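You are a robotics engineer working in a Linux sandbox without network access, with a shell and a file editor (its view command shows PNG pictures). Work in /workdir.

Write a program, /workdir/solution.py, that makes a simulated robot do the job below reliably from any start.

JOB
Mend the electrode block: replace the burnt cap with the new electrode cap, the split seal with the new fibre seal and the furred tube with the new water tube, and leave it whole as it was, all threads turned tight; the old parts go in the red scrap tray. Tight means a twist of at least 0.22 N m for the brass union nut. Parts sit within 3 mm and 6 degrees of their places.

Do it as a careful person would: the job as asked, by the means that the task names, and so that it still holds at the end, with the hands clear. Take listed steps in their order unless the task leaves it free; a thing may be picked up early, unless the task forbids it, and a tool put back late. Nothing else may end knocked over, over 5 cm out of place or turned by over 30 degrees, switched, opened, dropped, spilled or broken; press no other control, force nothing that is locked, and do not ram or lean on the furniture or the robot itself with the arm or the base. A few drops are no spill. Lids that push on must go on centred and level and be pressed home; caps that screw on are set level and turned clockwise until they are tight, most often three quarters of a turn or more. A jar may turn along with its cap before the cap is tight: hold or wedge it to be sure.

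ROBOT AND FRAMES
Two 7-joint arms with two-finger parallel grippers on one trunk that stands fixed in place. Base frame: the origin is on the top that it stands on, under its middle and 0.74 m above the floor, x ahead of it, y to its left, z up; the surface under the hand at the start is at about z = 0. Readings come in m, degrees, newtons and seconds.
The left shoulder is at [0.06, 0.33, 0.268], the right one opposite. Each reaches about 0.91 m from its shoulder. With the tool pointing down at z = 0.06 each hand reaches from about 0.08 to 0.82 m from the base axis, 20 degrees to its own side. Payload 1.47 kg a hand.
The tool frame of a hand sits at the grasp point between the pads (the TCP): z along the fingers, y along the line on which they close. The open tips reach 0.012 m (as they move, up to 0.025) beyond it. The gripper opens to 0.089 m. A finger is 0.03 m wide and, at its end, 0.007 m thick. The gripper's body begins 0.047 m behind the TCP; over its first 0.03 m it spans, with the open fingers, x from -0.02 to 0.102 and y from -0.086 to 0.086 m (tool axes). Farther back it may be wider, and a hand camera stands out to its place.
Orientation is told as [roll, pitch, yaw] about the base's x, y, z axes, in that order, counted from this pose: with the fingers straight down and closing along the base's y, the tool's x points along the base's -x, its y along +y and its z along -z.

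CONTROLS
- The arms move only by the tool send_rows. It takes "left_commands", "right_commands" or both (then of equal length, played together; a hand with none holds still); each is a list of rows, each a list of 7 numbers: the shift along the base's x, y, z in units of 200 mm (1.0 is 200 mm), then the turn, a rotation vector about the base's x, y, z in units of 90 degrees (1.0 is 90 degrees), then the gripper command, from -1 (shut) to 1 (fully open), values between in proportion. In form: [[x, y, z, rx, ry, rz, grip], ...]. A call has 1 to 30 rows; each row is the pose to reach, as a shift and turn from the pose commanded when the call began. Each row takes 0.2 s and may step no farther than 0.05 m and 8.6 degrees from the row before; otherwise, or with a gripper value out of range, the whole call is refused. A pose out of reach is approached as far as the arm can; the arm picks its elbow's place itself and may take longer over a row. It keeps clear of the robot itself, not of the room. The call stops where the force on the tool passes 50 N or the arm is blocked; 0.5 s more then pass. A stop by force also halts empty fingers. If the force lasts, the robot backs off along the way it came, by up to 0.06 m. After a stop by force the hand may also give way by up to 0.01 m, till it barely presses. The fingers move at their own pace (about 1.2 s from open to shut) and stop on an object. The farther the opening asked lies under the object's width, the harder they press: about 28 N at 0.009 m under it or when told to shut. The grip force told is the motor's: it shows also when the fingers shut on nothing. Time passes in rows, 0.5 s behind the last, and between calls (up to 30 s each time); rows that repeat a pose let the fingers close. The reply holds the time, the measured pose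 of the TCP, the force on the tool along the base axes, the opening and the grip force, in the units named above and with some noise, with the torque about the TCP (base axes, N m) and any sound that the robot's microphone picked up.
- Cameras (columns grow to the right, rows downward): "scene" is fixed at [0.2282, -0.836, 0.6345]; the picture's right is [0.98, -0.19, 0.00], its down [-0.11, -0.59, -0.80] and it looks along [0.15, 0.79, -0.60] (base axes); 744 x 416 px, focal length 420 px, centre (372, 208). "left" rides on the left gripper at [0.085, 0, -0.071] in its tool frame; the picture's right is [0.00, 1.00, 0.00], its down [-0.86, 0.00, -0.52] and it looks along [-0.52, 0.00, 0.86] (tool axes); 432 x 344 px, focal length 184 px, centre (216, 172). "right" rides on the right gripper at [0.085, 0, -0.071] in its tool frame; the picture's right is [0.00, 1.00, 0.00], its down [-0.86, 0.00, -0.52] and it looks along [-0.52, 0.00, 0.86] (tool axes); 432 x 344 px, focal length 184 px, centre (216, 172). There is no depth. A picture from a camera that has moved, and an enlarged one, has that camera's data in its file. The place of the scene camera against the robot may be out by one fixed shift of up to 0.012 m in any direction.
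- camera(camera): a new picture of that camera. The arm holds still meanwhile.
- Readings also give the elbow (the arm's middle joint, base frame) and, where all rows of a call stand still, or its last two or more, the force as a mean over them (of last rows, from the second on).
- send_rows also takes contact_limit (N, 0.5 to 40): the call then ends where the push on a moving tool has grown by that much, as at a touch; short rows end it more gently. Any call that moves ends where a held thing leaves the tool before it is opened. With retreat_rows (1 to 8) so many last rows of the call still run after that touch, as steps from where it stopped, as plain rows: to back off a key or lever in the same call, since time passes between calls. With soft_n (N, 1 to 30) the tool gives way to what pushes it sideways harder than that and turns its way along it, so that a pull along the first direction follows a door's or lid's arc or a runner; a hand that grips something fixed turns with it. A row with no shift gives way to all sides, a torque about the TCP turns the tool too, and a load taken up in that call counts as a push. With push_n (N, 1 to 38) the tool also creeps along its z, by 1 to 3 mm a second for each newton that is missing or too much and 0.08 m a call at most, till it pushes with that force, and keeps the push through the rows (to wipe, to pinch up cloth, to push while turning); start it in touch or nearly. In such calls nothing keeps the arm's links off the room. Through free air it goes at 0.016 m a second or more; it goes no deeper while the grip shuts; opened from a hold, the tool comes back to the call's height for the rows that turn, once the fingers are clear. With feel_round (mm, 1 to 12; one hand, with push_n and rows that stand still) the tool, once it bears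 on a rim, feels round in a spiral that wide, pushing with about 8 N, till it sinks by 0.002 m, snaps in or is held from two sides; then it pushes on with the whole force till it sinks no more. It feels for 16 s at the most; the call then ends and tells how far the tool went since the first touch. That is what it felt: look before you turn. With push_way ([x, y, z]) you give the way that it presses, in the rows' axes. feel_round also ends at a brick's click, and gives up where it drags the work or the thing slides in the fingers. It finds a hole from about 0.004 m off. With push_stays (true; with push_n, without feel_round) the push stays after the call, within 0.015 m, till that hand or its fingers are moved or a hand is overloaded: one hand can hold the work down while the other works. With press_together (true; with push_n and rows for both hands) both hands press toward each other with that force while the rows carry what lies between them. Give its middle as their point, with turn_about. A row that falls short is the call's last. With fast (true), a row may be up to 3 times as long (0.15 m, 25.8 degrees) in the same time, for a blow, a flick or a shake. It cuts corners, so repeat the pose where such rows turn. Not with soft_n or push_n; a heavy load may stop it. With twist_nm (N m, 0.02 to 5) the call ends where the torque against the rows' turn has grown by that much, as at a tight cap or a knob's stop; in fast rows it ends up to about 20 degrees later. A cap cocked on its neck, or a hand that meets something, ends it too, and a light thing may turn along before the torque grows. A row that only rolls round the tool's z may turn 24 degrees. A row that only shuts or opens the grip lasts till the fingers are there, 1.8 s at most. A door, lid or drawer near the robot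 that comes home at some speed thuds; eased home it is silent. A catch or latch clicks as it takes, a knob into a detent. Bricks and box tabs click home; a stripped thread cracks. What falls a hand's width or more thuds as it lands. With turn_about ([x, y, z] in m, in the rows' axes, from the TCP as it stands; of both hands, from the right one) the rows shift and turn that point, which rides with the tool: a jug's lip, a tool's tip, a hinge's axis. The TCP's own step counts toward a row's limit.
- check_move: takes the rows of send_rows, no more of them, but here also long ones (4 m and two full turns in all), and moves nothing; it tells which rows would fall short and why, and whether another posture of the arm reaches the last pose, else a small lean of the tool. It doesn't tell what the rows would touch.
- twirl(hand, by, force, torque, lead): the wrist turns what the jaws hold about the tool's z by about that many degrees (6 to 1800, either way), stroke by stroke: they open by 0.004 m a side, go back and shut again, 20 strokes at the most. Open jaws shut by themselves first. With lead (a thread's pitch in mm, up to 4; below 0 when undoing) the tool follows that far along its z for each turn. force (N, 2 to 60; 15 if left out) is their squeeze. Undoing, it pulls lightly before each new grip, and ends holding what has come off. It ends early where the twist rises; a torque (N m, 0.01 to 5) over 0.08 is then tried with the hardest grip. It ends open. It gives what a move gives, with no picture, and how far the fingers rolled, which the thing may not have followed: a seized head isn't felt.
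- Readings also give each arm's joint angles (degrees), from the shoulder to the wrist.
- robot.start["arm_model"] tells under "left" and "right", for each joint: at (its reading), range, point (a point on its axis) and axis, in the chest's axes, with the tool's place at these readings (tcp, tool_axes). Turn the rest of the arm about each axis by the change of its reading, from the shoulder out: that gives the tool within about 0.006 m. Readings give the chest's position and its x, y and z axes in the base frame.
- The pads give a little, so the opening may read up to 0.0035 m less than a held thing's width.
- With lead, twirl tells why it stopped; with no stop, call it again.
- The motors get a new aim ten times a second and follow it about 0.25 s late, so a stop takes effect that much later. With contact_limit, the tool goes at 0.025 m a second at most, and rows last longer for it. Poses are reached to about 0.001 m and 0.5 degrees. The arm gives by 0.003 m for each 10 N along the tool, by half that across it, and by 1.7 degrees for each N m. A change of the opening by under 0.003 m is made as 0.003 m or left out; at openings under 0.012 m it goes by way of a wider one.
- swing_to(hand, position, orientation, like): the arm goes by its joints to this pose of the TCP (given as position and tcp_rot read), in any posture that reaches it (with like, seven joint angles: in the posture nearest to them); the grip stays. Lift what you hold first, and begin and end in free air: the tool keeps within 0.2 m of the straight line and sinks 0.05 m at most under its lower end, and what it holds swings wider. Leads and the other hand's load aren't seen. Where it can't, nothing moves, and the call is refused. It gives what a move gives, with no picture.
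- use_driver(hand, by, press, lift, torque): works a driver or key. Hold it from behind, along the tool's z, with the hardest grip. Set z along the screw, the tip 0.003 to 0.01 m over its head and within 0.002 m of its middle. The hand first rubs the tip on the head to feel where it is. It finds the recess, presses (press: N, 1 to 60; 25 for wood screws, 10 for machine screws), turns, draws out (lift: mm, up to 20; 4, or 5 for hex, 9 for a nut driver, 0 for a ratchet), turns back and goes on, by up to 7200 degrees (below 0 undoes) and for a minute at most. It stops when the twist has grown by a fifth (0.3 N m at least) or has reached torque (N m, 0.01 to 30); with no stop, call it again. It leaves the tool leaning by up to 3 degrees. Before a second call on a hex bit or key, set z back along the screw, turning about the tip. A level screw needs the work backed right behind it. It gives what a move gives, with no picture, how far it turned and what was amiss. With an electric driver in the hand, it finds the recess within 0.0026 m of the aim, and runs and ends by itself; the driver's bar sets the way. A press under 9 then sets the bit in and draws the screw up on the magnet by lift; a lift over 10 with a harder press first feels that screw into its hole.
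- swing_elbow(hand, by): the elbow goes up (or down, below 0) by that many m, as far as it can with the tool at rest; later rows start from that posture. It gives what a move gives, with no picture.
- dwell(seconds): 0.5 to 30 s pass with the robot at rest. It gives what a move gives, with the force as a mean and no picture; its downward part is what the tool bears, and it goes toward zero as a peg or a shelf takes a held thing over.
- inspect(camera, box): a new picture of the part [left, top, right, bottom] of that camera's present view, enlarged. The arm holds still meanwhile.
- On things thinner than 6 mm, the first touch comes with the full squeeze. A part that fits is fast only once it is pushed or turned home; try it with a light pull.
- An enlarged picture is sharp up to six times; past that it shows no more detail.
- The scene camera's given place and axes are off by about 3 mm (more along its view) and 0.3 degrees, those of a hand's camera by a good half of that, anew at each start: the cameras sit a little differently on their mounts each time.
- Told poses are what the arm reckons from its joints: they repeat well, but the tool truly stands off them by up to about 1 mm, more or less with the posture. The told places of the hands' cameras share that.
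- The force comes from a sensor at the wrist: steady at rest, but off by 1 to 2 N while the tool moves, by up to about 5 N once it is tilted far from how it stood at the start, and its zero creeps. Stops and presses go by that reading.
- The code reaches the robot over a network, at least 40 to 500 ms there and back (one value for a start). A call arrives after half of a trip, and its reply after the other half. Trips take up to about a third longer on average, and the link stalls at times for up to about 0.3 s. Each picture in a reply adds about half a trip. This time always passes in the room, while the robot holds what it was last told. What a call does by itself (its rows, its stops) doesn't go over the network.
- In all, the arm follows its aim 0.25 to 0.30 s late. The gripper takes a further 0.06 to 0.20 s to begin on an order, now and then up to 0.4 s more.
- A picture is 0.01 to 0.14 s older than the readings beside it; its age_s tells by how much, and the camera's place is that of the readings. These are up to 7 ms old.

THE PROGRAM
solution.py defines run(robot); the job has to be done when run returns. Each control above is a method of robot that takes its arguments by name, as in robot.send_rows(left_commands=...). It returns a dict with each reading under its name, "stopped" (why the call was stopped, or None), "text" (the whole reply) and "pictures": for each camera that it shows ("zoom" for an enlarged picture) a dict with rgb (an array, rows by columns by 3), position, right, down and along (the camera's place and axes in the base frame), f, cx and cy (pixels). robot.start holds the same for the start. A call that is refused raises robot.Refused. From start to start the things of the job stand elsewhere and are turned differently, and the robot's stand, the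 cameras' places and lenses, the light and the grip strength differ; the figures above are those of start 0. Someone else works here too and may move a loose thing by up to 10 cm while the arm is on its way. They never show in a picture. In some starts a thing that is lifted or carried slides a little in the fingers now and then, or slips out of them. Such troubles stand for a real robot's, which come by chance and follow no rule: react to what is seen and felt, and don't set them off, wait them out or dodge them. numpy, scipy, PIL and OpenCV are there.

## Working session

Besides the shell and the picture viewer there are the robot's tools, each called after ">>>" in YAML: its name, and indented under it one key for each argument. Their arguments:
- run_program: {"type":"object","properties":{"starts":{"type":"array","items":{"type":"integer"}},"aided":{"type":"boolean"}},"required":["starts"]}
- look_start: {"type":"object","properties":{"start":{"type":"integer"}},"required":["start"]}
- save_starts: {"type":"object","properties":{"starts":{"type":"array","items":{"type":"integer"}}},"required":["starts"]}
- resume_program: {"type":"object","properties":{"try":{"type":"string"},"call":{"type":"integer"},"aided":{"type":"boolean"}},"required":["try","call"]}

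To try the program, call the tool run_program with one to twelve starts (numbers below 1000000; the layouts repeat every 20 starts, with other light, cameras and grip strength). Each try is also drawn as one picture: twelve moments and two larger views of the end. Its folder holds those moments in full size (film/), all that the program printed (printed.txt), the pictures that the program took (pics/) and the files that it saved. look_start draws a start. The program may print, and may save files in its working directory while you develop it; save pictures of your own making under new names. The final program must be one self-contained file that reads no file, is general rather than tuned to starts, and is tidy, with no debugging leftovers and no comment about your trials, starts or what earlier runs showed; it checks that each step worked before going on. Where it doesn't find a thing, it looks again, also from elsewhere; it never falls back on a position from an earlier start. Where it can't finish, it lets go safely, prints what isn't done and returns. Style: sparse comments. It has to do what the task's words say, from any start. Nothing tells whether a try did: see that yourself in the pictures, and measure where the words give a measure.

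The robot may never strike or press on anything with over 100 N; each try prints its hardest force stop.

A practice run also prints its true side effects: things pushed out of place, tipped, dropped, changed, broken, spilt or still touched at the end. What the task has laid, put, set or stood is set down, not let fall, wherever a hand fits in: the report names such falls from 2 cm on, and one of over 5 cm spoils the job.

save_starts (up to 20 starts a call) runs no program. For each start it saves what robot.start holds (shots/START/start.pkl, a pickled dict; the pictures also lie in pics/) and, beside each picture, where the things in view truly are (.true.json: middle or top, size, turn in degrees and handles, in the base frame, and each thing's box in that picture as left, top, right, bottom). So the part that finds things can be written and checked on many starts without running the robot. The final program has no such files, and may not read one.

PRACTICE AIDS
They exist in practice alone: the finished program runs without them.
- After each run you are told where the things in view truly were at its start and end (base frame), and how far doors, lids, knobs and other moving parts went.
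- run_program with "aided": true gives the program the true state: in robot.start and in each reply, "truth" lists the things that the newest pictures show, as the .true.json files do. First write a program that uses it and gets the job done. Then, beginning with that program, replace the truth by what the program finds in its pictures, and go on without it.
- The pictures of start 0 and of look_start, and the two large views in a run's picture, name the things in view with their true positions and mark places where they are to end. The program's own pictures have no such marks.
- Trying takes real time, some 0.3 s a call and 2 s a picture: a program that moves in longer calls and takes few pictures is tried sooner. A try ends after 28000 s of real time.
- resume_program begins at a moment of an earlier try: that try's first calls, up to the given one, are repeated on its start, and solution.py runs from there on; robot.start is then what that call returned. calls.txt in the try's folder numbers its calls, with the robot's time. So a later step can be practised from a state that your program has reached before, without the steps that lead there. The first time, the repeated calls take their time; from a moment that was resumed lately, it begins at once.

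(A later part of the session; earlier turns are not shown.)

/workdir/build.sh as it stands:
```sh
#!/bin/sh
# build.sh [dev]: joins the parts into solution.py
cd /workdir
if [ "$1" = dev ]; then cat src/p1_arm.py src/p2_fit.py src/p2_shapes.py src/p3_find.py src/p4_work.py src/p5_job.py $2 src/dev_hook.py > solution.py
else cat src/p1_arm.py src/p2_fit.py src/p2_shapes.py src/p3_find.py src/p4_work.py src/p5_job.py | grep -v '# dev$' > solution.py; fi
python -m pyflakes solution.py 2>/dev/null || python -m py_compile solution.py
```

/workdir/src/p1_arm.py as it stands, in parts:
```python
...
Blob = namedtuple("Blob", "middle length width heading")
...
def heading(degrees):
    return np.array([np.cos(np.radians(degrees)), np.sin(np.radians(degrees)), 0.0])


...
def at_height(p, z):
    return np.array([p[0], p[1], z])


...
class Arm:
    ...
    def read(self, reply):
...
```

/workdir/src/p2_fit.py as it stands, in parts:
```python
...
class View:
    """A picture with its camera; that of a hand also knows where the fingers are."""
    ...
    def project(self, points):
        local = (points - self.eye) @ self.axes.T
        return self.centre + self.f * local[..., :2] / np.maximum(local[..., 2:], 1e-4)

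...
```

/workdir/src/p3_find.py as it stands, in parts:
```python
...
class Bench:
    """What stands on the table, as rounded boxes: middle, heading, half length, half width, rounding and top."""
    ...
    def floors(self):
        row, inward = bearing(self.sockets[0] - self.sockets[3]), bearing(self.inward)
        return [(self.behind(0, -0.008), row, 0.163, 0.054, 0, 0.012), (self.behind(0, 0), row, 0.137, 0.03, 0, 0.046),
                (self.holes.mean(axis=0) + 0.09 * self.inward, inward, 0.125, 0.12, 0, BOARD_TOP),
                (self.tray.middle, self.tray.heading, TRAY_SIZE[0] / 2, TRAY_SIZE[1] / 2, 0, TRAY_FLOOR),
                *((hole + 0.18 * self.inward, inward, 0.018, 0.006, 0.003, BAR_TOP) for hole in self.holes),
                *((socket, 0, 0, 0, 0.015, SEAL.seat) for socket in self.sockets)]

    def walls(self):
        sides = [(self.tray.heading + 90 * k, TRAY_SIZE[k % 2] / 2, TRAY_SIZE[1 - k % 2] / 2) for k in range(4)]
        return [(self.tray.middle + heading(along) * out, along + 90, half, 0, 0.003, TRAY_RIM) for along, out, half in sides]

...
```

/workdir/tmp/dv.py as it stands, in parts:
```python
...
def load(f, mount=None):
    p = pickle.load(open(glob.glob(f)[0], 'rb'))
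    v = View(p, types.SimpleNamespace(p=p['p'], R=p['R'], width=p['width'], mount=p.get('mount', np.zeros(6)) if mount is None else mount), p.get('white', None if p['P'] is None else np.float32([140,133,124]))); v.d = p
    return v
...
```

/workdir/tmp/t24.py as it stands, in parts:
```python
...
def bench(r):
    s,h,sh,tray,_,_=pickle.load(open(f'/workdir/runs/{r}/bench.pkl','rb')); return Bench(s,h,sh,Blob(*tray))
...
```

```bash
cd /workdir && cat src/p2_fit.py src/p2_shapes.py
```

```text
BLURS = 0.0005, 0.0003, 0.00018, 0.00012


class Shape:
    """A turned part, or a stack of them, given by counter-clockwise outlines of (radius, height) corners in mm.

    A corner with a third entry draws no edge of its own. Screens only hide what is behind them.
    """
    CELL = 0.0001

    def __init__(self, outlines, screens=()):
        self.rings = np.array([c for o in outlines for c in o if len(c) == 2 and c[0] > 0]) / 1000
        solids = [np.array([c[:2] for c in o], float) for o in (*outlines, *screens)]
        walls = []
        for outline in solids[:len(outlines)]:
            for a, b in zip(outline, outline[1:]):
                count = round(np.linalg.norm(b - a) / 0.8) or 1
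                if b[1] > a[1]:
                    walls += [[*(a + (b - a) * (k + 0.5) / count) / 1000, *unit(b - a)[::-1] * [1, -1]] for k in range(count)]
        self.walls = np.reshape(walls, (-1, 4))
        self.corners = np.vstack(solids) / 1000
        self.low, (self.radius, self.high) = self.corners[:, 1].min(), self.corners.max(axis=0)
        solid = np.zeros((int((self.high - self.low) / self.CELL) + 9, int(self.radius / self.CELL) + 5), np.uint8)
        for s in solids:
            cv2.fillPoly(solid, [np.round((s / 1000 - [0, self.low]) / self.CELL + [0, 4]).astype(np.int32)], 1)
        self.solid = cv2.erode(solid, np.ones((5, 5), np.uint8)).astype(bool)
        cloud = np.random.default_rng(0).uniform([-self.radius, -self.radius, self.low], [self.radius, self.radius, self.high], (1500, 3))
        self.cloud = cloud[self.inside(cloud)]

    def body(self, origin, axis):
        """Points all through the part."""
        return origin + self.cloud @ aligning(UP, axis + [1e-6, 0, 0]).T

    def depth(self, axis):
        """How far the part reaches below its middle."""
        return axis[2] * self.high / 2 + np.max(self.corners @ [np.hypot(*axis[:2]), -axis[2]])

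    def inside(self, local):
        column = np.hypot(local[..., 0], local[..., 1]) / self.CELL
        row = (local[..., 2] - self.low) / self.CELL + 4
        return self.solid[np.clip(np.round(row).astype(int), 0, len(self.solid) - 1),
                          np.clip(np.round(column).astype(int), 0, self.solid.shape[1] - 1)]

    def contour(self, origin, axis, eye):
        """The edge points that can be seen from the eye, each with the normal of its plane of sight."""
        across = eye - origin - (eye - origin) @ axis * axis + 1e-9 * np.cross(axis, [0.6, 0.8, 0.0])
        frame = np.array([unit(across), np.cross(axis, unit(across)), axis])
        eye = frame @ (eye - origin)
        points, normals = [], []
        for r, h in self.rings:
            a = np.linspace(0, 2 * np.pi, max(24, int(2 * np.pi * r / 0.0008)), endpoint=False)
            ring = np.c_[r * np.cos(a), r * np.sin(a), np.full_like(a, h)]
            points.append(ring)
            normals.append(unit(np.cross(np.c_[-np.sin(a), np.cos(a), 0 * a], eye - ring)))
        r, h, outward, upward = self.walls.T
        cosine = (r - upward / outward * (eye[2] - h)) / eye[0]
        r, h, outward, upward, cosine = (v[np.abs(cosine) < 1] for v in (r, h, outward, upward, cosine))
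        for side in (-1, 1):
            out = np.c_[cosine, side * np.sqrt(1 - cosine ** 2), 0 * r]
            points.append(out * r[:, None] + np.outer(h, UP))
            normals.append(out * outward[:, None] + np.outer(upward, UP))
        points, normals = np.vstack(points), np.vstack(normals)
        ray = points[:, None] + unit(eye - points)[:, None] * np.geomspace(0.0003, 0.09, 70)[:, None]
        seen = ~self.inside(ray).any(axis=1)
        return origin + points[seen] @ frame, normals[seen] @ frame


class View:
    """A picture with its camera; that of a hand also knows where the fingers are."""

    def __init__(self, picture, arm=None, white=None):
        self.rgb = picture["rgb"]
        self.eye = np.array(picture["position"], float)
        self.axes = Rotation.from_matrix(np.array([picture[k] for k in ("right", "down", "along")])).as_matrix()
        self.f, self.centre = picture["f"], np.array([picture["cx"], picture["cy"]]) - 0.5
        self.hand, self.earlier = arm and (arm.p, arm.R, arm.width), None
        if arm:
            self.eye = self.eye + arm.R @ arm.mount[:3]
            self.axes = self.axes @ turned(arm.R @ arm.mount[3:]).T
        self.smooth = cv2.GaussianBlur(self.rgb.astype(np.float32), (0, 0), 0.7)
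        self.white = self.table_colour() if white is None else white
        self.hsv = cv2.cvtColor(self.smooth / self.white, cv2.COLOR_RGB2HSV)
        self.tones = self.smooth @ np.array([[0.33, 1.0, 0.45], [0.33, -1.0, 0.45], [0.33, 0.0, -0.9]], np.float32)

    def table_colour(self):
        upper = self.smooth[:len(self.smooth) * 3 // 5].reshape(-1, 3)
        grey = (np.ptp(upper, axis=1) < 0.3 * upper.max(axis=1)) & (upper.max(axis=1) > 50)
        return np.median(upper[grey], axis=0)

    def project(self, points):
        local = (points - self.eye) @ self.axes.T
        return self.centre + self.f * local[..., :2] / np.maximum(local[..., 2:], 1e-4)

    def ground(self, pixels, z):
        """Where the rays through these pixels meet the level plane at z."""
        rays = ((pixels - self.centre) / self.f) @ self.axes[:2] + self.axes[2]
        return self.eye + rays * ((z - self.eye[2]) / np.minimum(rays[..., 2:], -1e-3))

    def shows(self, points, margin=3):
        pixels = self.project(points)
        shown = np.all((pixels > margin) & (pixels < np.array(self.rgb.shape[1::-1]) - 1 - margin), axis=-1)
        if self.hand:
            p, R, width = self.hand
            local, eye = (points - p) @ R, (self.eye - p) @ R
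            for x in (0.015, 0.008, 0.0, -0.015):
                share = (x - eye[0]) / np.minimum(local[..., 0] - eye[0], -1e-6)
                y, z = (eye[k] + share * (local[..., k] - eye[k]) for k in (1, 2))
                back = tip_reach(width) - z
                shown &= ~((share < 1.05) & (back > 0) & (np.abs(y) > width / 2 - 0.0004)
                           & (np.abs(y) < width / 2 + 0.009 + 0.75 * back))
            shown &= (local[..., 2] - eye[2]) > 0.3 * (eye[0] - local[..., 0])
        return shown

    def sample(self, image, pixels):
        pixels = pixels.astype(np.float32)
        return cv2.remap(image, pixels[..., 0], pixels[..., 1], cv2.INTER_LINEAR, borderMode=cv2.BORDER_REPLICATE)

    def share(self, colour, points):
        """How many of the points that can be seen have this colour; glare counts for any bright one."""
        columns, rows = np.round(self.project(points[self.shows(points)])).astype(int).T
        hsv = self.hsv[rows, columns]
        glare = (self.smooth[rows, columns].max(axis=1) > 230) & (hsv[:, 1] > 0.2) & (colour.value[1] > 1)
        return np.sum(colour(hsv) | glare) / max(len(hsv), 1)

    def changed(self):
        """Where the picture differs from the earlier one from the same place."""
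        near = np.ones((3, 3))
        old = self.earlier.smooth * np.median(self.smooth / (self.earlier.smooth + 0.1), axis=(0, 1))
        beyond = np.maximum(self.smooth - cv2.dilate(old, near), cv2.erode(old, near) - self.smooth)
        return beyond.max(axis=2) > 4 + 0.06 * old.mean(axis=2)

    def blobs(self, mask, z):
        """The patches of a mask that lie wholly in the picture, laid onto the level plane at z."""
        found = []
        for outline in cv2.findContours(mask.astype(np.uint8), cv2.RETR_EXTERNAL, cv2.CHAIN_APPROX_NONE)[0]:
            outline = outline[:, 0]
            if outline.min() < 1 or np.any(outline.max(axis=0) > np.array(mask.shape[::-1]) - 2):
                continue
            ground = self.ground(outline, z)
            middle, (a, b), angle = cv2.minAreaRect(ground[:, :2].astype(np.float32))
            pixel = (ground[0] - self.eye) @ self.axes[2] / self.f
            if apart(middle, self.eye) < 1.6 * (self.eye[2] - z):
                found.append(Blob(at_height(middle, z), max(a, b) + pixel, min(a, b) + pixel, angle + 90 * (a < b)))
        return found

    def edges(self, points, normals, offsets):
        """How strong an edge lies at each offset along each point's normal, from 0 to 1."""
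        along = unit(np.cross(normals, points - self.eye))
        lines = points[:, None] + normals[:, None] * offsets[:, None]
        pixel = np.linalg.norm(points.mean(axis=0) - self.eye) / self.f
        profile = np.mean([self.sample(self.tones, self.project(lines + along[:, None] * s * pixel))
                           for s in (-2.4, -1.2, 0, 1.2, 2.4)], axis=0)
        pitch = (offsets[1] - offsets[0]) / pixel
        slope = ndimage.gaussian_filter1d(profile, max(0.8 / pitch, 0.6), axis=1, order=1, mode="nearest") / pitch
        light = ndimage.uniform_filter1d(profile[..., 0], 31, axis=1, mode="nearest")
        return np.linalg.norm(slope, axis=2) / (light + 14)


def freedoms(shifts=(), turns=(), pivot=(0, 0, 0)):
    """Ways in which a thing may be off, each as large as is likely: rows of a shift and a turn about the origin."""
    return np.array([np.r_[s, 0, 0, 0] for s in shifts] + [np.r_[np.cross(pivot, t), t] for t in turns])


class Sighting:
    """A shape as it is expected in a view; what lies under the floor is hidden."""
    STEP = 0.00008

    def __init__(self, shape, view, origin, axis, ways, floor=-1.0):
        self.shape, self.view, self.origin, self.axis, self.ways, self.floor = shape, view, origin, axis, ways, floor

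    def pose(self, amounts):
        shift, turn = np.split(amounts @ self.ways, 2)
        return self.origin + shift + np.cross(turn, self.origin), turned(turn) @ self.axis

    def measure(self, amounts, reach):
        """Edge strengths across the expected contour, and how the contour moves with the amounts."""
        points, normals = self.shape.contour(*self.pose(amounts), self.view.eye)
        shown = self.view.shows(points) & (points[:, 2] > self.floor)
        points, normals = points[shown], normals[shown]
        if len(points) < 20:
            raise Trouble("a part is out of view")
        offsets = np.arange(-reach, reach + 1e-6, self.STEP)
        return self.view.edges(points, normals, offsets), offsets, np.c_[normals, np.cross(points, normals)] @ self.ways.T

    def likeness(self, amounts, colour):
        """For each row of amounts, how well the shape meets the edges and the colour in the view."""
        view, (shift, turn) = self.view, np.split((amounts @ self.ways)[:, None], 2, axis=2)
        points, normals = self.shape.contour(self.origin, self.axis, view.eye)
        every = len(points) // 90 + 1

        def seen(image, points):
            return view.sample(image, view.project(points + shift + np.cross(turn, points)))
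        a, b = (seen(view.tones, points[::every] + normals[::every] * side) for side in (-0.0012, 0.0012))
        contrast = np.linalg.norm(a - b, axis=2) / ((a + b)[..., 0] / 2 + 14)
        tint = colour(seen(view.hsv, self.shape.body(self.origin, self.axis)[:40]))
        return np.mean(contrast / (contrast + 0.12), axis=1) + 0.4 * tint.mean(axis=1)


def search(sighting, span, count):
    """The amounts, within the span and for the first so many ways, at which most edges are met."""
    amounts = np.zeros(len(sighting.ways))
    strength, offsets, moves = sighting.measure(amounts, span * np.sqrt(count) + 0.001)
    sizes = np.abs(moves[:, :count]).max(axis=0)
    strength = strength / (strength + 0.05)
    steps = np.arange(-span, span + 1e-6, max(0.0003, span / (40 if count < 3 else 12)))
    strength = ndimage.gaussian_filter1d(ndimage.maximum_filter1d(strength, 3, axis=1), 2, axis=1)
    grid = np.stack(np.meshgrid(*[steps] * count), axis=-1).reshape(-1, count) / sizes
    index = np.round((grid @ moves[:, :count].T - offsets[0]) / Sighting.STEP).astype(int)
    scores = strength[np.arange(len(moves)), np.clip(index, 0, len(offsets) - 1)].mean(axis=1)
    amounts[:count] = grid[np.argmax(scores)]
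    return amounts


def refine(sightings, amounts, blurs=BLURS):
    """Pulls the contours onto the nearest edges; also gives the share of the contour that lies on edges."""
    for blur in blurs:
        strength, offsets, moves = zip(*(s.measure(amounts, 0.0016) for s in sightings))
        strength, offsets, moves = np.vstack(strength), offsets[0], np.vstack(moves)
        before, here, after = strength[:, :-2], strength[:, 1:-1], strength[:, 2:]
        peaks = (here > before) & (here >= after)
        places = offsets[1:-1] + Sighting.STEP * peaks * (before - after) / np.minimum(2 * (before + after - 2 * here), -1e-9)
        worth = peaks * here ** 2 / (here ** 2 + 0.035 ** 2)
        change = np.zeros_like(amounts)
        for _ in range(12):
            weights = worth * np.exp(-0.5 * ((places - (moves @ change)[:, None]) / blur) ** 2)
            weights /= weights.sum(axis=1, keepdims=True) + 0.3
            trust = weights.sum(axis=1)
            noise = (4 * blur) ** 2
            change = np.linalg.solve((moves.T * trust) @ moves / noise + np.eye(len(amounts)),
                                     moves.T @ (weights * places).sum(axis=1) / noise - amounts)
        amounts = amounts + change
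    return amounts, float(np.mean(trust > 0.4))


def locate(shape, views, origin, axis, floor=-1.0, lift=0.0003):
    """Fits a shape that rests within some millimetres of this pose."""
    ways = freedoms(np.diag([0.01, 0.01, lift]), [0.05 * UP], origin + axis * shape.high / 2)
    sightings = [Sighting(shape, view, origin, axis, ways, floor) for view in views]
    amounts, quality = refine(sightings, np.mean([search(s, 0.008, 2) for s in sightings], axis=0))
    log('locate', sightings[0].pose(amounts)[0] * 1000, 'off', (sightings[0].pose(amounts)[0] - origin) * 1000, 'q', round(quality, 2))  # dev
    return Fit(*sightings[0].pose(amounts), quality)


def raised(outline, height):
    return [(c[0], c[1] + height, *c[2:]) for c in outline]


DOME = [(2.7 + 7.05 * np.cos(a), 13 + 9 * np.sin(a), 0) for a in np.radians(np.arange(0, 91, 2))]
CAP_OUTLINE = [(7.3, 0.8), (8.4, 0), (10, 0), (10, 8.8, 0), (9.75, 9), *DOME, (0, 22), (0, 8.5), (7.2, 8.5)]
SHANK_OUTLINE = [(6, 0), (8.6, 0, 0), (9.4, 0.8), (9.4, 18, 0), (13.2, 18, 0), (14, 18.8), (14, 21.2), (13.2, 22),
                 (10, 22), (10, 57.2), (9.2, 58, 0), (0, 58), (0, 40), (6, 40, 0)]
NUT_OUTLINE = [(16.2, 0), (19, 0), (19, 16, 0), (18.6, 22), (11.8, 22), (10.8, 20.8), (10.8, 17), (16.2, 17, 0)]
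SEAL_OUTLINE = [(11.2, 0), (14.2, 0), (15, 0.8), (15, 3.2), (14.2, 4), (11.2, 4), (10.3, 3.1), (10.3, 0.9)]
TUBE_OUTLINE = [(2.5, 0), (3.6, 0, 0), (4, 0.4), (4, 51.6, 0), (3.6, 52), (2.8, 52), (2.5, 51.7, 0)]

# Grip is where the fingertips end over the underside, seat the underside's height in the block, and entry
# the height over the seat at which the part is still clear.
Kind = namedtuple("Kind", "shape width grip squeeze seat entry reversible", defaults=[False])
CAP = Kind(Shape([CAP_OUTLINE]), 0.02, 0.002, 0.0, 0.106, 0.012)
SHANK = Kind(Shape([SHANK_OUTLINE, raised(CAP_OUTLINE, 58)]), 0.02, 0.0346, 0.0, 0.048, 0.037)
NUT = Kind(Shape([NUT_OUTLINE]), 0.038, 0.01, 0.0, 0.054, 0.07)
SEAL = Kind(Shape([SEAL_OUTLINE]), 0.03, -0.001, 0.025, 0.062, 0.023, True)
TUBE = Kind(Shape([TUBE_OUTLINE]), 0.008, 0.038, 0.0, 0.03, 0.038, True)
THREAD_LENGTH, THREAD_PITCH = 0.0065, 0.002

HOLE = Shape([[(11, 0, 0), (10.25, 0), (10.25, -1, 0)]], screens=[[(10.25, 0), (10.25, -1), (14, -1), (14, 0)]])
ELECTRODE = Shape([raised(NUT_OUTLINE, 54), raised(SHANK_OUTLINE, 48), raised(CAP_OUTLINE, 106)],
                  screens=[[(0, 46), (15, 46), (15, 66), (0, 66)]])
```

```bash
cd /workdir && ./build.sh && grep -c "" solution.py && grep -n "log(" solution.py | head
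```

```text
1538
```

>>> run_program:
  starts: [69]

```text
start 69: the program ran to its end; ended at 768 s after 417 calls; force stops 0; side effects: none; picture: runs/061_start69/film.png
truly, at the start (base frame, m): electrode shank middle [0.4, 0.105, 0.081], turned -90.0 degrees; fibre seal middle [0.322, 0.337, 0.028], turned -71.0 degrees; electrode shank middle [0.4, 0.035, 0.081], turned -90.0 degrees; water tube middle [0.457, 0.319, 0.032], turned -71.0 degrees; electrode shank middle [0.4, -0.035, 0.081], turned -90.0 degrees; electrode shank middle [0.4, -0.105, 0.081], turned -90.0 degrees; brass union nut middle [0.4, 0.105, 0.065], turned -90.0 degrees; electrode cap middle [0.547, -0.096, 0.011], turned 77.0 degrees; brass union nut middle [0.4, 0.035, 0.065], turned -90.0 degrees; electrode cap middle [0.4, 0.035, 0.117], turned -90.0 degrees; brass union nut middle [0.4, -0.035, 0.065], turned -90.0 degrees; electrode cap middle [0.4, -0.035, 0.117], turned -90.0 degrees; brass union nut middle [0.4, -0.105, 0.065], turned -90.0 degrees; electrode cap middle [0.4, -0.105, 0.117], turned -90.0 degrees; burnt cap middle [0.4, 0.105, 0.117], turned -90.0 degrees; scrap tray top [0.343, -0.324, 0.004], turned -92.0 degrees
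truly, at the end (base frame, m): electrode shank middle [0.4, 0.105, 0.081], turned -90.0 degrees; fibre seal middle [0.4, 0.034, 0.064], turned 136.0 degrees; electrode shank middle [0.4, 0.034, 0.081], turned -99.0 degrees; water tube middle [0.4, -0.035, 0.056], turned -100.0 degrees; electrode shank middle [0.4, -0.036, 0.081], turned -94.0 degrees; electrode shank middle [0.4, -0.105, 0.081], turned -90.0 degrees; brass union nut middle [0.4, 0.105, 0.065], turned -90.0 degrees; electrode cap middle [0.4, 0.105, 0.118], turned 58.0 degrees; brass union nut middle [0.4, 0.035, 0.065], turned 131.0 degrees; electrode cap middle [0.4, 0.034, 0.117], turned -99.0 degrees; brass union nut middle [0.4, -0.035, 0.065], turned 137.0 degrees; electrode cap middle [0.4, -0.036, 0.117], turned -94.0 degrees; brass union nut middle [0.4, -0.105, 0.065], turned -90.0 degrees; electrode cap middle [0.4, -0.105, 0.117], turned -90.0 degrees; burnt cap middle [0.359, -0.29, 0.015], turned -130.0 degrees; split seal middle [0.358, -0.361, 0.006], turned -94.0 degrees
Trying again: the new cap was not between the fingers.
The block is mended.
```

```bash
cd /workdir && for n in 5 15 18 2; do echo "== $n"; grep -E "SLIP|NOTE|recognise" runs/060_start$n/log.txt | cut -c1-200 | tail -n 14; done; cat tmp/t23.py; cat tmp/show.py; cat tmp/t20.py | head -30
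```

```text
== 5
[1847s c798 p198] NOTE take shank [373. 180.  11.] [-0.99 -0.14 -0.08] [169.   0.   0.]
[1861s c802 p198] NOTE rake shank [372.76 180.1   26.61] [0. 1. 0.] [-0.17  0.98  0.  ] [371.8 188.7  22.5] [-0.3 -0.7  2.8]
[1868s c806 p198] NOTE rake shank [372.76 180.1   26.61] [0. 1. 0.] [-0.17  0.98  0.  ] [371.  195.4  22. ] [-0.4  1.1  4.7]
[1876s c810 p198] NOTE rake shank [372.76 180.1   26.61] [0. 1. 0.] [-0.17  0.98  0.  ] [367.9 206.6  21.7] [ 0.1 -0.7  1.2]
[1891s c817 p201] recognise shank [372.76 180.1   14.  ] (array([410.2 , 210.2 ,  14.47]), array([-0.97, -0.25, -0.09]), np.float64(0.8168861606183132))
[1906s c820 p202] NOTE take shank [371. 200.  11.] [-0.97 -0.24 -0.09] [27.  0.  0.]
[1930s c828 p202] NOTE rake shank [371.14 199.77  27.03] [0. 1. 0.] [ 0.26 -0.97  0.  ] [374.5 197.2  22.7] [-1.3  0.   3.6]
[1938s c832 p202] NOTE rake shank [371.14 199.77  27.03] [0. 1. 0.] [ 0.26 -0.97  0.  ] [375.1 191.1  22.1] [-0.2  0.1  3.6]
[1946s c836 p202] NOTE rake shank [371.14 199.77  27.03] [0. 1. 0.] [ 0.26 -0.97  0.  ] [378.8 179.8  22.4] [ 0.3 -0.4 -0.3]
[1960s c843 p205] recognise shank [371.14 199.77  14.  ] (array([417.66, 186.26,  13.96]), array([-0.98, -0.16, -0.08]), np.float64(0.7958539939401343))
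[1972s c845 p206] NOTE take shank [378. 180.  11.] [-0.98 -0.16 -0.08] [170.   0.   0.]
[1985s c849 p206] NOTE rake shank [377.88 180.41  26.73] [0. 1. 0.] [-0.17  0.98  0.  ] [376.6 189.2  22.5] [ 0.2 -0.9  2.7]
[1993s c853 p206] NOTE rake shank [377.88 180.41  26.73] [0. 1. 0.] [-0.17  0.98  0.  ] [374.9 195.9  21.7] [-0.6  0.2  3.2]
[2000s c857 p206] NOTE rake shank [377.88 180.41  26.73] [0. 1. 0.] [-0.17  0.98  0.  ] [373.4 207.7  22. ] [-0.8 -0.2  2.2]
== 15
[1310s c567 p106] NOTE rake tube [374.17 -12.78   7.59] [ 0.17 -0.98  0.  ] [ 0.26 -0.97  0.  ] [379.3 -33.9  11.7] [-5.1  9.9  7.6]
[1318s c571 p106] NOTE rake tube [374.17 -12.78   7.59] [ 0.17 -0.98  0.  ] [ 0.26 -0.97  0.  ] [380.3 -36.6  11.7] [-10.3  22.    6.7]
[1324s c573 p106] NOTE short [378.2 -25.5 190.8] [374.17 -12.78 178.  ] [ 31.7   3.4  16.6 119.5  -0.6  56.7  90.8]
[1334s c579 p108] recognise tube [374.17 -12.78   4.  ] (array([348.28, -18.88,   3.58]), array([ 0.98,  0.22, -0.01]), np.float64(0.8599904765056658))
[1339s c581 p109] NOTE take tube [374. -13.   3.] [ 0.97  0.22 -0.01] [32.  0.  0.]
[1357s c586 p109] NOTE rake tube [374.12 -12.79   7.61] [ 0.17 -0.98  0.  ] [ 0.26 -0.97  0.  ] [378.4 -30.8  11.6] [-0.6  1.2  2.4]
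[1365s c590 p109] NOTE rake tube [374.12 -12.79   7.61] [ 0.17 -0.98  0.  ] [ 0.26 -0.97  0.  ] [379.1 -34.5  11.6] [-4.7  7.7  5.9]
[1373s c594 p109] NOTE rake tube [374.12 -12.79   7.61] [ 0.17 -0.98  0.  ] [ 0.26 -0.97  0.  ] [380.2 -37.   11.7] [-10.6  22.4   7. ]
[1379s c596 p109] NOTE short [377.9 -24.9 188.4] [374.12 -12.79 178.  ] [ 31.5   3.6  16.8 119.6  -1.   56.6  91. ]
[1386s c602 p111] recognise tube [374.12 -12.79   4.  ] (array([348.39, -18.86,   3.4 ]), array([ 0.97,  0.22, -0.01]), np.float64(0.8471212567785118))
[1392s c604 p112] NOTE take tube [374. -13.   3.] [ 0.97  0.22 -0.01] [32.  0.  0.]
[1410s c609 p112] NOTE rake tube [374.07 -12.75   7.48] [ 0.17 -0.98  0.  ] [ 0.26 -0.97  0.  ] [379.2 -30.9  11.6] [-1.9  2.6  4.9]
[1418s c613 p112] NOTE rake tube [374.07 -12.75   7.48] [ 0.17 -0.98  0.  ] [ 0.26 -0.97  0.  ] [379.9 -34.2  11.6] [-4.   6.7  5.6]
[1426s c617 p112] NOTE rake tube [374.07 -12.75   7.48] [ 0.17 -0.98  0.  ] [ 0.26 -0.97  0.  ] [379.9 -37.1  11.6] [-10.2  22.2   7.1]
== 18
[796s c369 p78] NOTE rake shank [286.66 -45.64  26.76] [0.26 0.97 0.  ] [0. 1. 0.] [287.3 -31.4  22.2] [1.3 0.2 2.6]
[803s c373 p78] NOTE rake shank [286.66 -45.64  26.76] [0.26 0.97 0.  ] [0. 1. 0.] [287.8 -18.9  21.9] [1.1 0.4 3.5]
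[814s c380 p81] recognise shank [286.66 -45.64  14.  ] (array([247.13, -11.77,  13.81]), array([ 0.98, -0.17, -0.08]), np.float64(0.8343972301739124))
[829s c383 p82] NOTE take shank [287. -19.  11.] [ 0.98 -0.17 -0.08] [-12.   0.   0.]
[841s c387 p82] NOTE rake shank [287.16 -18.86  26.64] [0.26 0.97 0.  ] [-0.17 -0.98  0.  ] [288.4 -23.7  22.6] [-1.4  0.   3.3]
[848s c391 p82] NOTE rake shank [287.16 -18.86  26.64] [0.26 0.97 0.  ] [-0.17 -0.98  0.  ] [286.3 -28.8  22. ] [ 1.  -1.4  2.5]
[855s c395 p82] NOTE rake shank [287.16 -18.86  26.64] [0.26 0.97 0.  ] [-0.17 -0.98  0.  ] [285.9 -40.7  22. ] [ 1.1 -0.3  3.1]
[862s c400 p84] recognise shank [287.16 -18.86  14.  ] (array([243.96, -35.45,  13.67]), array([ 0.99, -0.06, -0.08]), np.float64(0.8127796707266853))
[874s c402 p85] NOTE take shank [285. -38.  11.] [ 1.   -0.06 -0.08] [6. 0. 0.]
[886s c410 p88] recognise shank [284.65 -37.76  14.  ] (array([244.18, -35.68,  14.36]), array([ 1.  , -0.06, -0.08]), np.float64(0.8473540433345397))
[901s c413 p89] NOTE take shank [285. -38.  12.] [ 1.   -0.06 -0.08] [-14.   0.   0.]
[919s c420 p89] NOTE rake shank [284.53 -38.13  27.15] [0.26 0.97 0.  ] [-0.09 -1.    0.  ] [286.  -41.2  22.5] [-0.7 -0.4  2. ]
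[926s c424 p89] NOTE rake shank [284.53 -38.13  27.15] [0.26 0.97 0.  ] [-0.09 -1.    0.  ] [284.5 -47.7  22.4] [-0.9  0.6  5.2]
[933s c428 p89] NOTE rake shank [284.53 -38.13  27.15] [0.26 0.97 0.  ] [-0.09 -1.    0.  ] [284.3 -60.   21.9] [-0.2  0.7  3. ]
== 2
[1083s c597 p161] recognise furred tube [ 623.38 -131.17    4.  ] None
[1090s c601 p163] recognise furred tube [ 623.46 -223.22    4.  ] None
[1096s c605 p165] recognise furred tube [ 604.11 -286.63    4.  ] None
[1109s c613 p168] recognise furred tube [425.2  -29.17  50.  ] (array([421.37, -39.61,  41.08]), array([0.12, 0.38, 0.92]), np.float64(0.6696859831346241))
[1117s c617 p170] recognise furred tube [ 602.07 -252.87    4.  ] None
[1131s c628 p174] recognise furred tube [ 412.69 -122.82   50.  ] None
[1168s c648 p181] recognise furred tube [436.02  72.43  16.  ] None
[1174s c652 p183] recognise furred tube [372.66  12.4   50.  ] None
[1180s c656 p185] recognise furred tube [345.16 -35.23  16.  ] None
[1187s c660 p187] recognise furred tube [372.66 -82.86  50.  ] None
[1193s c664 p189] recognise furred tube [427.66  12.4   50.  ] (array([422.35, -11.16,  38.93]), array([ 0.02, -0.24,  0.97]), np.float64(0.6195048815751489))
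[1200s c668 p191] recognise furred tube [454.69  29.08   4.  ] None
[1207s c672 p193] recognise furred tube [ 454.84 -138.92    4.  ] None
[1214s c676 p195] recognise furred tube [454.59 141.08   4.  ] None
__name__='x'; exec(open('/workdir/tmp/t20.py').read())
j=job_of(12); j.arm=j.right; b=j.bench
c=Part('cap',CAP,BURNT); c.origin=np.array([.321,-.371,.004]); b.loose.add(c)
p=Part('s',SEAL,BROWN,worn=True); p.origin=np.array([.308,-.413,.004])
t=time.time(); R=j.attack(p); print(angles(R), b.foothold(p,R,j.arm.opening)-p.hold(), time.time()-t)
p=Part('n',NUT,BRASS); p.axis=unit(np.array([-.7,.71,0])); p.origin=np.array([.3126,.0485,.031]); j.arm=j.left
R=j.attack(p); print(angles(R), b.foothold(p,R,j.arm.opening)-p.hold())
for n in range(20):
    j=job_of(n); b=j.bench; out=[]
    seen={}
    for f in glob.glob(f'/workdir/shots/{n}/pics/*.true.json'):
        d=json.load(open(f))
        for t in (d if isinstance(d,list) else d.get('things', d)):
            if t['name']=='electrode cap' and t['centre'][2]>.05: continue
            seen[t['name']]=t
    for name,kind,o,arm in [('cap',CAP,np.array(seen['electrode cap']['centre'])-UP*.011 if 'electrode cap' in seen else None,j.left),('seal',SEAL,np.array(seen['fibre seal']['centre'])-UP*.002 if 'fibre seal' in seen else None,j.left),('old',SEAL,b.sockets[1]+UP*.062,j.right),('tube',TUBE,b.sockets[2]+UP*.03,j.right)]:
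        if o is None: continue
        b.open=1 if name=='old' else 2 if name=='tube' else None
        j.arm=arm; p=Part(name,kind,BLUE); p.origin=o; R=j.attack(p)
        out.append(f"{name} w{arm.wrist(o,angles(R)[0]):5.0f} {((b.foothold(p,R,arm.opening)-p.hold())*1000).round(0)}")
    print(n,' | '.join(out))
import sys,pickle,cv2,numpy as np
out,cols,w=sys.argv[1],int(sys.argv[2]),int(sys.argv[3])
ims=[]
for f in sys.argv[4:]:
    i=pickle.load(open(f,'rb'))['rgb'][...,::-1].copy(); i=cv2.resize(i,(w,int(w*344/432)),interpolation=cv2.INTER_AREA)
    cv2.putText(i,f.split('/')[-1][:-4],(3,12),0,0.4,(0,255,0),1); ims.append(i)
while len(ims)%cols: ims.append(np.zeros_like(ims[0]))
cv2.imwrite(out,np.vstack([np.hstack(ims[k:k+cols]) for k in range(0,len(ims),cols)]))
import json,glob,pickle,time,types
for f in ('p1_arm','p2_fit','p2_shapes','p3_find','p4_work','p5_job'): exec(open(f'/workdir/src/{f}.py').read())
def log(*a): pass
np.set_printoptions(precision=3, suppress=True, linewidth=200)
def bench_of(n):
    seen={}
    for f in glob.glob(f'/workdir/shots/{n}/pics/*.true.json'):
        d=json.load(open(f))
        for t in (d if isinstance(d,list) else d.get('things', d)): seen[t['name']]=t
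    c=np.array(seen['burnt cap']['centre'])*[1,1,0]
    sockets=c-np.outer(np.arange(4),[0,.07,0])
    t=seen['water tube']; X,Y=heading(t['yaw']),heading(t['yaw']+90)
    o=np.array(t['centre'])*[1,1,0]-.03*X-.03*Y+UP*.018
    holes=np.array([o+x*X+.09*Y for x in (-.09,-.03,.03,.09)])
    tr=seen['scrap tray']
    return Bench(sockets,holes,holes-.06*Y,Blob(np.array(tr['top']),.162,.122,tr['yaw']))
def job_of(n):
    st=pickle.load(open(f'/workdir/shots/{n}/start.pkl','rb'))
    j=Job(types.SimpleNamespace(start=st)); j.bench=bench_of(n); return j
if __name__=='__main__':
  for n in range(20):
    try: j=job_of(n)
    except KeyError as e: print(n,'missing',e); continue
    out=[]
    for cur in (j.left,j.right):
        j.arm=cur; j.bench.loose=set()
        nut=Part('nut',NUT,BRASS); j.left.p=j.bench.sockets[1]
        nut.origin=min(j.bench.free_spots([j.left]),key=lambda s:apart(s,j.left.p)); j.bench.loose.add(nut)
        for k in range(2):
            t=time.time()
```

```bash
cd /workdir && python tmp/show.py tmp/a.png 3 480 runs/060_start5/198_*.pkl runs/060_start5/201_*.pkl runs/060_start15/108_*.pkl runs/060_start18/081_*.pkl runs/060_start18/084_*.pkl runs/060_start2/168_*.pkl; for n in 5 15 18 2; do grep -E "SLIP" runs/060_start$n/log.txt | cut -c1-120; grep let_go runs/060_start$n/moves.txt | cut -c1-170 | tail -4; done
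```

```text
[70s c32 p10] SLIP burnt cap [ 367.82 -218.35  185.63] 0.0 22.4
[286s c139 p41] SLIP nut [330.99  30.72 152.7 ] 0.0 22.2
[406s c185 p53] SLIP nut [205.58  80.48 159.1 ] 0.0 22.6
[552s c255 p65] SLIP shank [411.54 260.65  66.11] 0.0 21.0
[681s c309 p77] SLIP shank [412.27 261.71  36.73] 0.0199 28.1
[812s c381 p91] SLIP shank [422.33 199.88 151.73] 0.0 22.8
[1126s c513 p110] SLIP shank [412.59 260.7  151.27] 0.0 21.2
420 914.3 l send<jaws<let_go<fetch (1, ([0., 0., 0.])) {} -> [247.5  36.6  59.1] [ -0.6 -52.4  95.1] F [-1.8 -1.3  0.4] w 0.0319 0.0 j [ 63  33   5 108 -16  91  -9] 
434 942.2 l send<jaws<let_go<insert (1, ([0., 0., 0.])) {} -> [399.6  34.6 112. ] [-0.2 -0.5 34. ] F [-0.9 -0.2  0.2] w 0.0319 0.1 j [  62    6  -21  131    2   43 -107] 
448 971.0 l send<jaws<let_go<insert (1, ([0., 0., 0.])) {} -> [400.   35.   94.4] [ 0.   0.1 44. ] F [-1.2  0.1  0.5] w 0.0501 0.0 j [ 56   8 -16 132   4  41 -98] 
502 1104.4 l send<jaws<let_go<set_aside (1, ([0., 0., 0.])) {} -> [282.3 -36.9  34.5] [-0.1 -0.1  1.3] F [-0.1 -0.4  0.6] w 0.0501 0.1 j [  96   16  -36  137   19   31 -1
[169s c78 p23] SLIP new cap [ 233.1  -214.42  151.99] 0.0 22.5
[588s c255 p53] SLIP seal [181.06 122.82 153.63] 0.0 23.0
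[914s c402 p73] SLIP tube [ 387.57 -118.71  152.05] 0.0 22.8
301 678.3 l send<jaws<let_go<insert (1, ([0., 0., 0.])) {} -> [ 399.3 -166.1   94.3] [ 0.1  0.3 44.5] F [ 0.2 -0.1  0.7] w 0.0504 0.1 j [ 71  35 -19  93  14  54 -88] 
355 819.5 l send<jaws<let_go<set_aside (1, ([0., 0., 0.])) {} -> [ 282.3 -167.7   34.8] [ 0.1  0.  -6. ] F [-0.2 -0.2  0.8] w 0.05 0.1 j [  76   30  -11  110    8   40 -1
366 843.5 l send<jaws<let_go<insert (1, ([0., 0., 0.])) {} -> [381.4  39.9  67.1] [-0.2 -0.1 17.5] F [-0.1 -0.1  0.4] w 0.0323 0.0 j [  67   10  -25  136    7   35 -126] 
388 884.3 r send<jaws<let_go<scrap (1, ([0., 0., 0.])) {} -> [ 331.  -543.1   67.8] [   0.3   -0.2 -103. ] F [ 0.2  0.1 -0.1] w 0.0199 0.1 j [ -12   -7  -27  154   -6   3
[62s c32 p10] SLIP burnt cap [318.46 -16.12 173.39] 0.0 22.2
[149s c82 p25] SLIP new cap [289.18  95.89 152.08] 0.0 21.3
[474s c232 p51] SLIP shank [423.65  13.02 152.21] 0.0 21.0
154 316.1 l send<jaws<let_go<fetch (1, ([0., 0., 0.])) {} -> [219.9 106.7  26.9] [-0.2 -7.1 21. ] F [-0.2  0.1 -0.4] w 0.0316 0.0 j [ 54 -10   2 169 -20  20 -85] 
170 351.8 l send<jaws<let_go<fetch (1, ([0., 0., 0.])) {} -> [145.1  91.1  29.2] [  0.  -35.5 -22.8] F [-0.3  0.6 -0.2] w 0.032 0.1 j [ 74 -14  10 175 -89  28 -34] 
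185 374.4 l send<jaws<let_go<insert (1, ([0., 0., 0.])) {} -> [400.1  55.  134.6] [-0.1 -0.2 21. ] F [-0.2 -0.1 -0.3] w 0.032 0.0 j [  95    2  -56  132    2   46 -122] 
218 453.3 l send<jaws<let_go<set_aside (1, ([0., 0., 0.])) {} -> [282.4  12.3  34.4] [-0.1  0.3 25. ] F [-0.3 -0.4 -0.4] w 0.0496 0.1 j [ 100   10  -43  146   16   28 -11
[121s c67 p21] SLIP new cap [362.1  276.15 152.86] 0.0 22.5
[231s c122 p31] SLIP nut [307.17  33.19 151.7 ] 0.0 23.0
[464s c244 p59] SLIP seal [386.71 224.28 153.  ] 0.0 22.5
[723s c388 p78] SLIP furred tube [400.23 -35.22 151.96] 0.0 22.9
287 528.9 l send<jaws<let_go<insert (1, ([0., 0., 0.])) {} -> [400.8  35.5 107.4] [ 0.1 -0.5 34.3] F [-0.2 -0.3  0. ] w 0.032 0.1 j [  70    7  -29  131    5   43 -108] 
298 551.0 l send<jaws<let_go<insert (1, ([0., 0., 0.])) {} -> [400.1  35.8  94.2] [-0.3 -0.1 43.8] F [-0.2 -0.2  0.3] w 0.0496 0.1 j [ 66   9 -25 132   6  40 -99] 
359 675.9 l send<jaws<let_go<set_aside (1, ([0., 0., 0.])) {} -> [281.5 -35.4  35.1] [-0.1  0.1  1.3] F [-0.4 -0.5  0. ] w 0.05 0.1 j [  52   13    7  138   -3   29 -118]
372 697.3 l send<jaws<let_go<insert (1, ([0., 0., 0.])) {} -> [490.4 244.5  66.2] [ 0.  -1.  48.9] F [-0.1 -0.7  0. ] w 0.032 0.1 j [  22   10  -10  135    2   35 -120] 
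```

View /workdir/tmp/a.png

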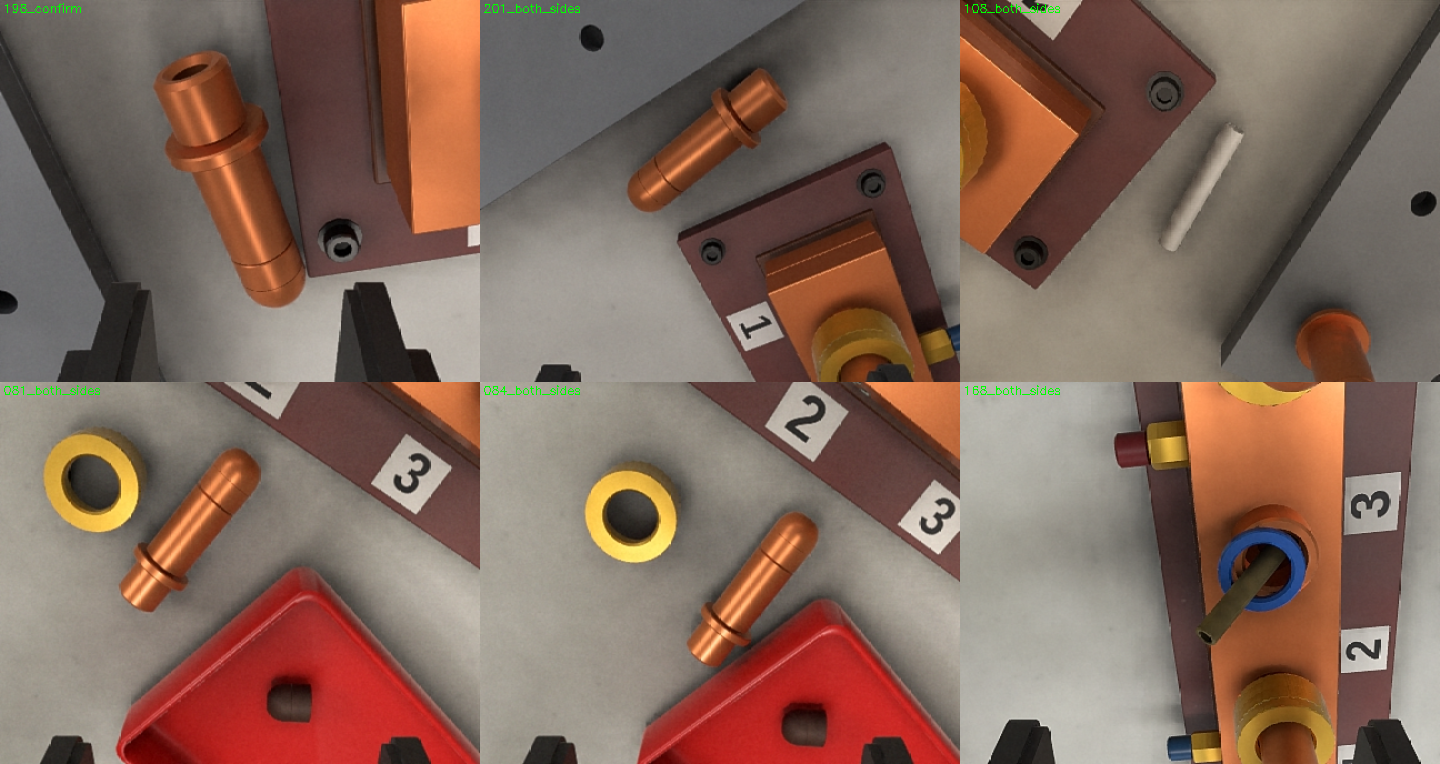

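```bash
cd /workdir && cat > tmp/t40.py <<'E'
import sys
__name__='x'; exec(open('/workdir/tmp/t20.py').read())
def view_of(f):
    p=pickle.load(open(f,'rb')); return View(p, types.SimpleNamespace(p=p['p'],R=p['R'],width=p['width'],mount=p['mount']), p['white'])
ims=[]
for f in sys.argv[1:]:
    folder=f.rsplit('/',1)[0]
    s,h,sh,tray,_,_=pickle.load(open(folder+'/bench.pkl','rb')); b=Bench(s,h,sh,Blob(*tray))
    v=view_of(f); im=cv2.resize(v.rgb[...,::-1].copy(),None,fx=640/v.rgb.shape[1],fy=640/v.rgb.shape[1]); k=640/v.rgb.shape[1]
    for m,a,L,W,r,z in b.floors()[:4]+b.walls():
        c=[at_height(m,z)+heading(a)*L*i+heading(a+90)*W*j for i,j in ((1,1),(1,-1),(-1,-1),(-1,1),(1,1))]
        pts=np.vstack([np.linspace(p,q,200) for p,q in zip(c,c[1:])]); pts=pts[(pts-v.eye)@v.axes[2]>.02]
        for u in v.project(pts)*k: cv2.circle(im,tuple(np.clip(u,-999,9999).astype(int).tolist()),1,(0,255,0),-1)
    ims.append(cv2.resize(im,(640,510)))
while len(ims)%2: ims.append(ims[0]*0)
cv2.imwrite('/workdir/tmp/a.png',np.vstack([np.hstack(ims[i:i+2]) for i in range(0,len(ims),2)]))
E
python tmp/t40.py runs/060_start15/108_*.pkl runs/060_start5/201_*.pkl runs/060_start15/003_*.pkl runs/060_start15/004_*.pkl; grep bench runs/060_start15/log.txt
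```

```text
[44s c15 p5] bench [398.64 -93.59   0.  ] [347.06 216.86  18.  ] [311.21  87.57  18.  ] [ 358.72 -529.01   32.  ]
```

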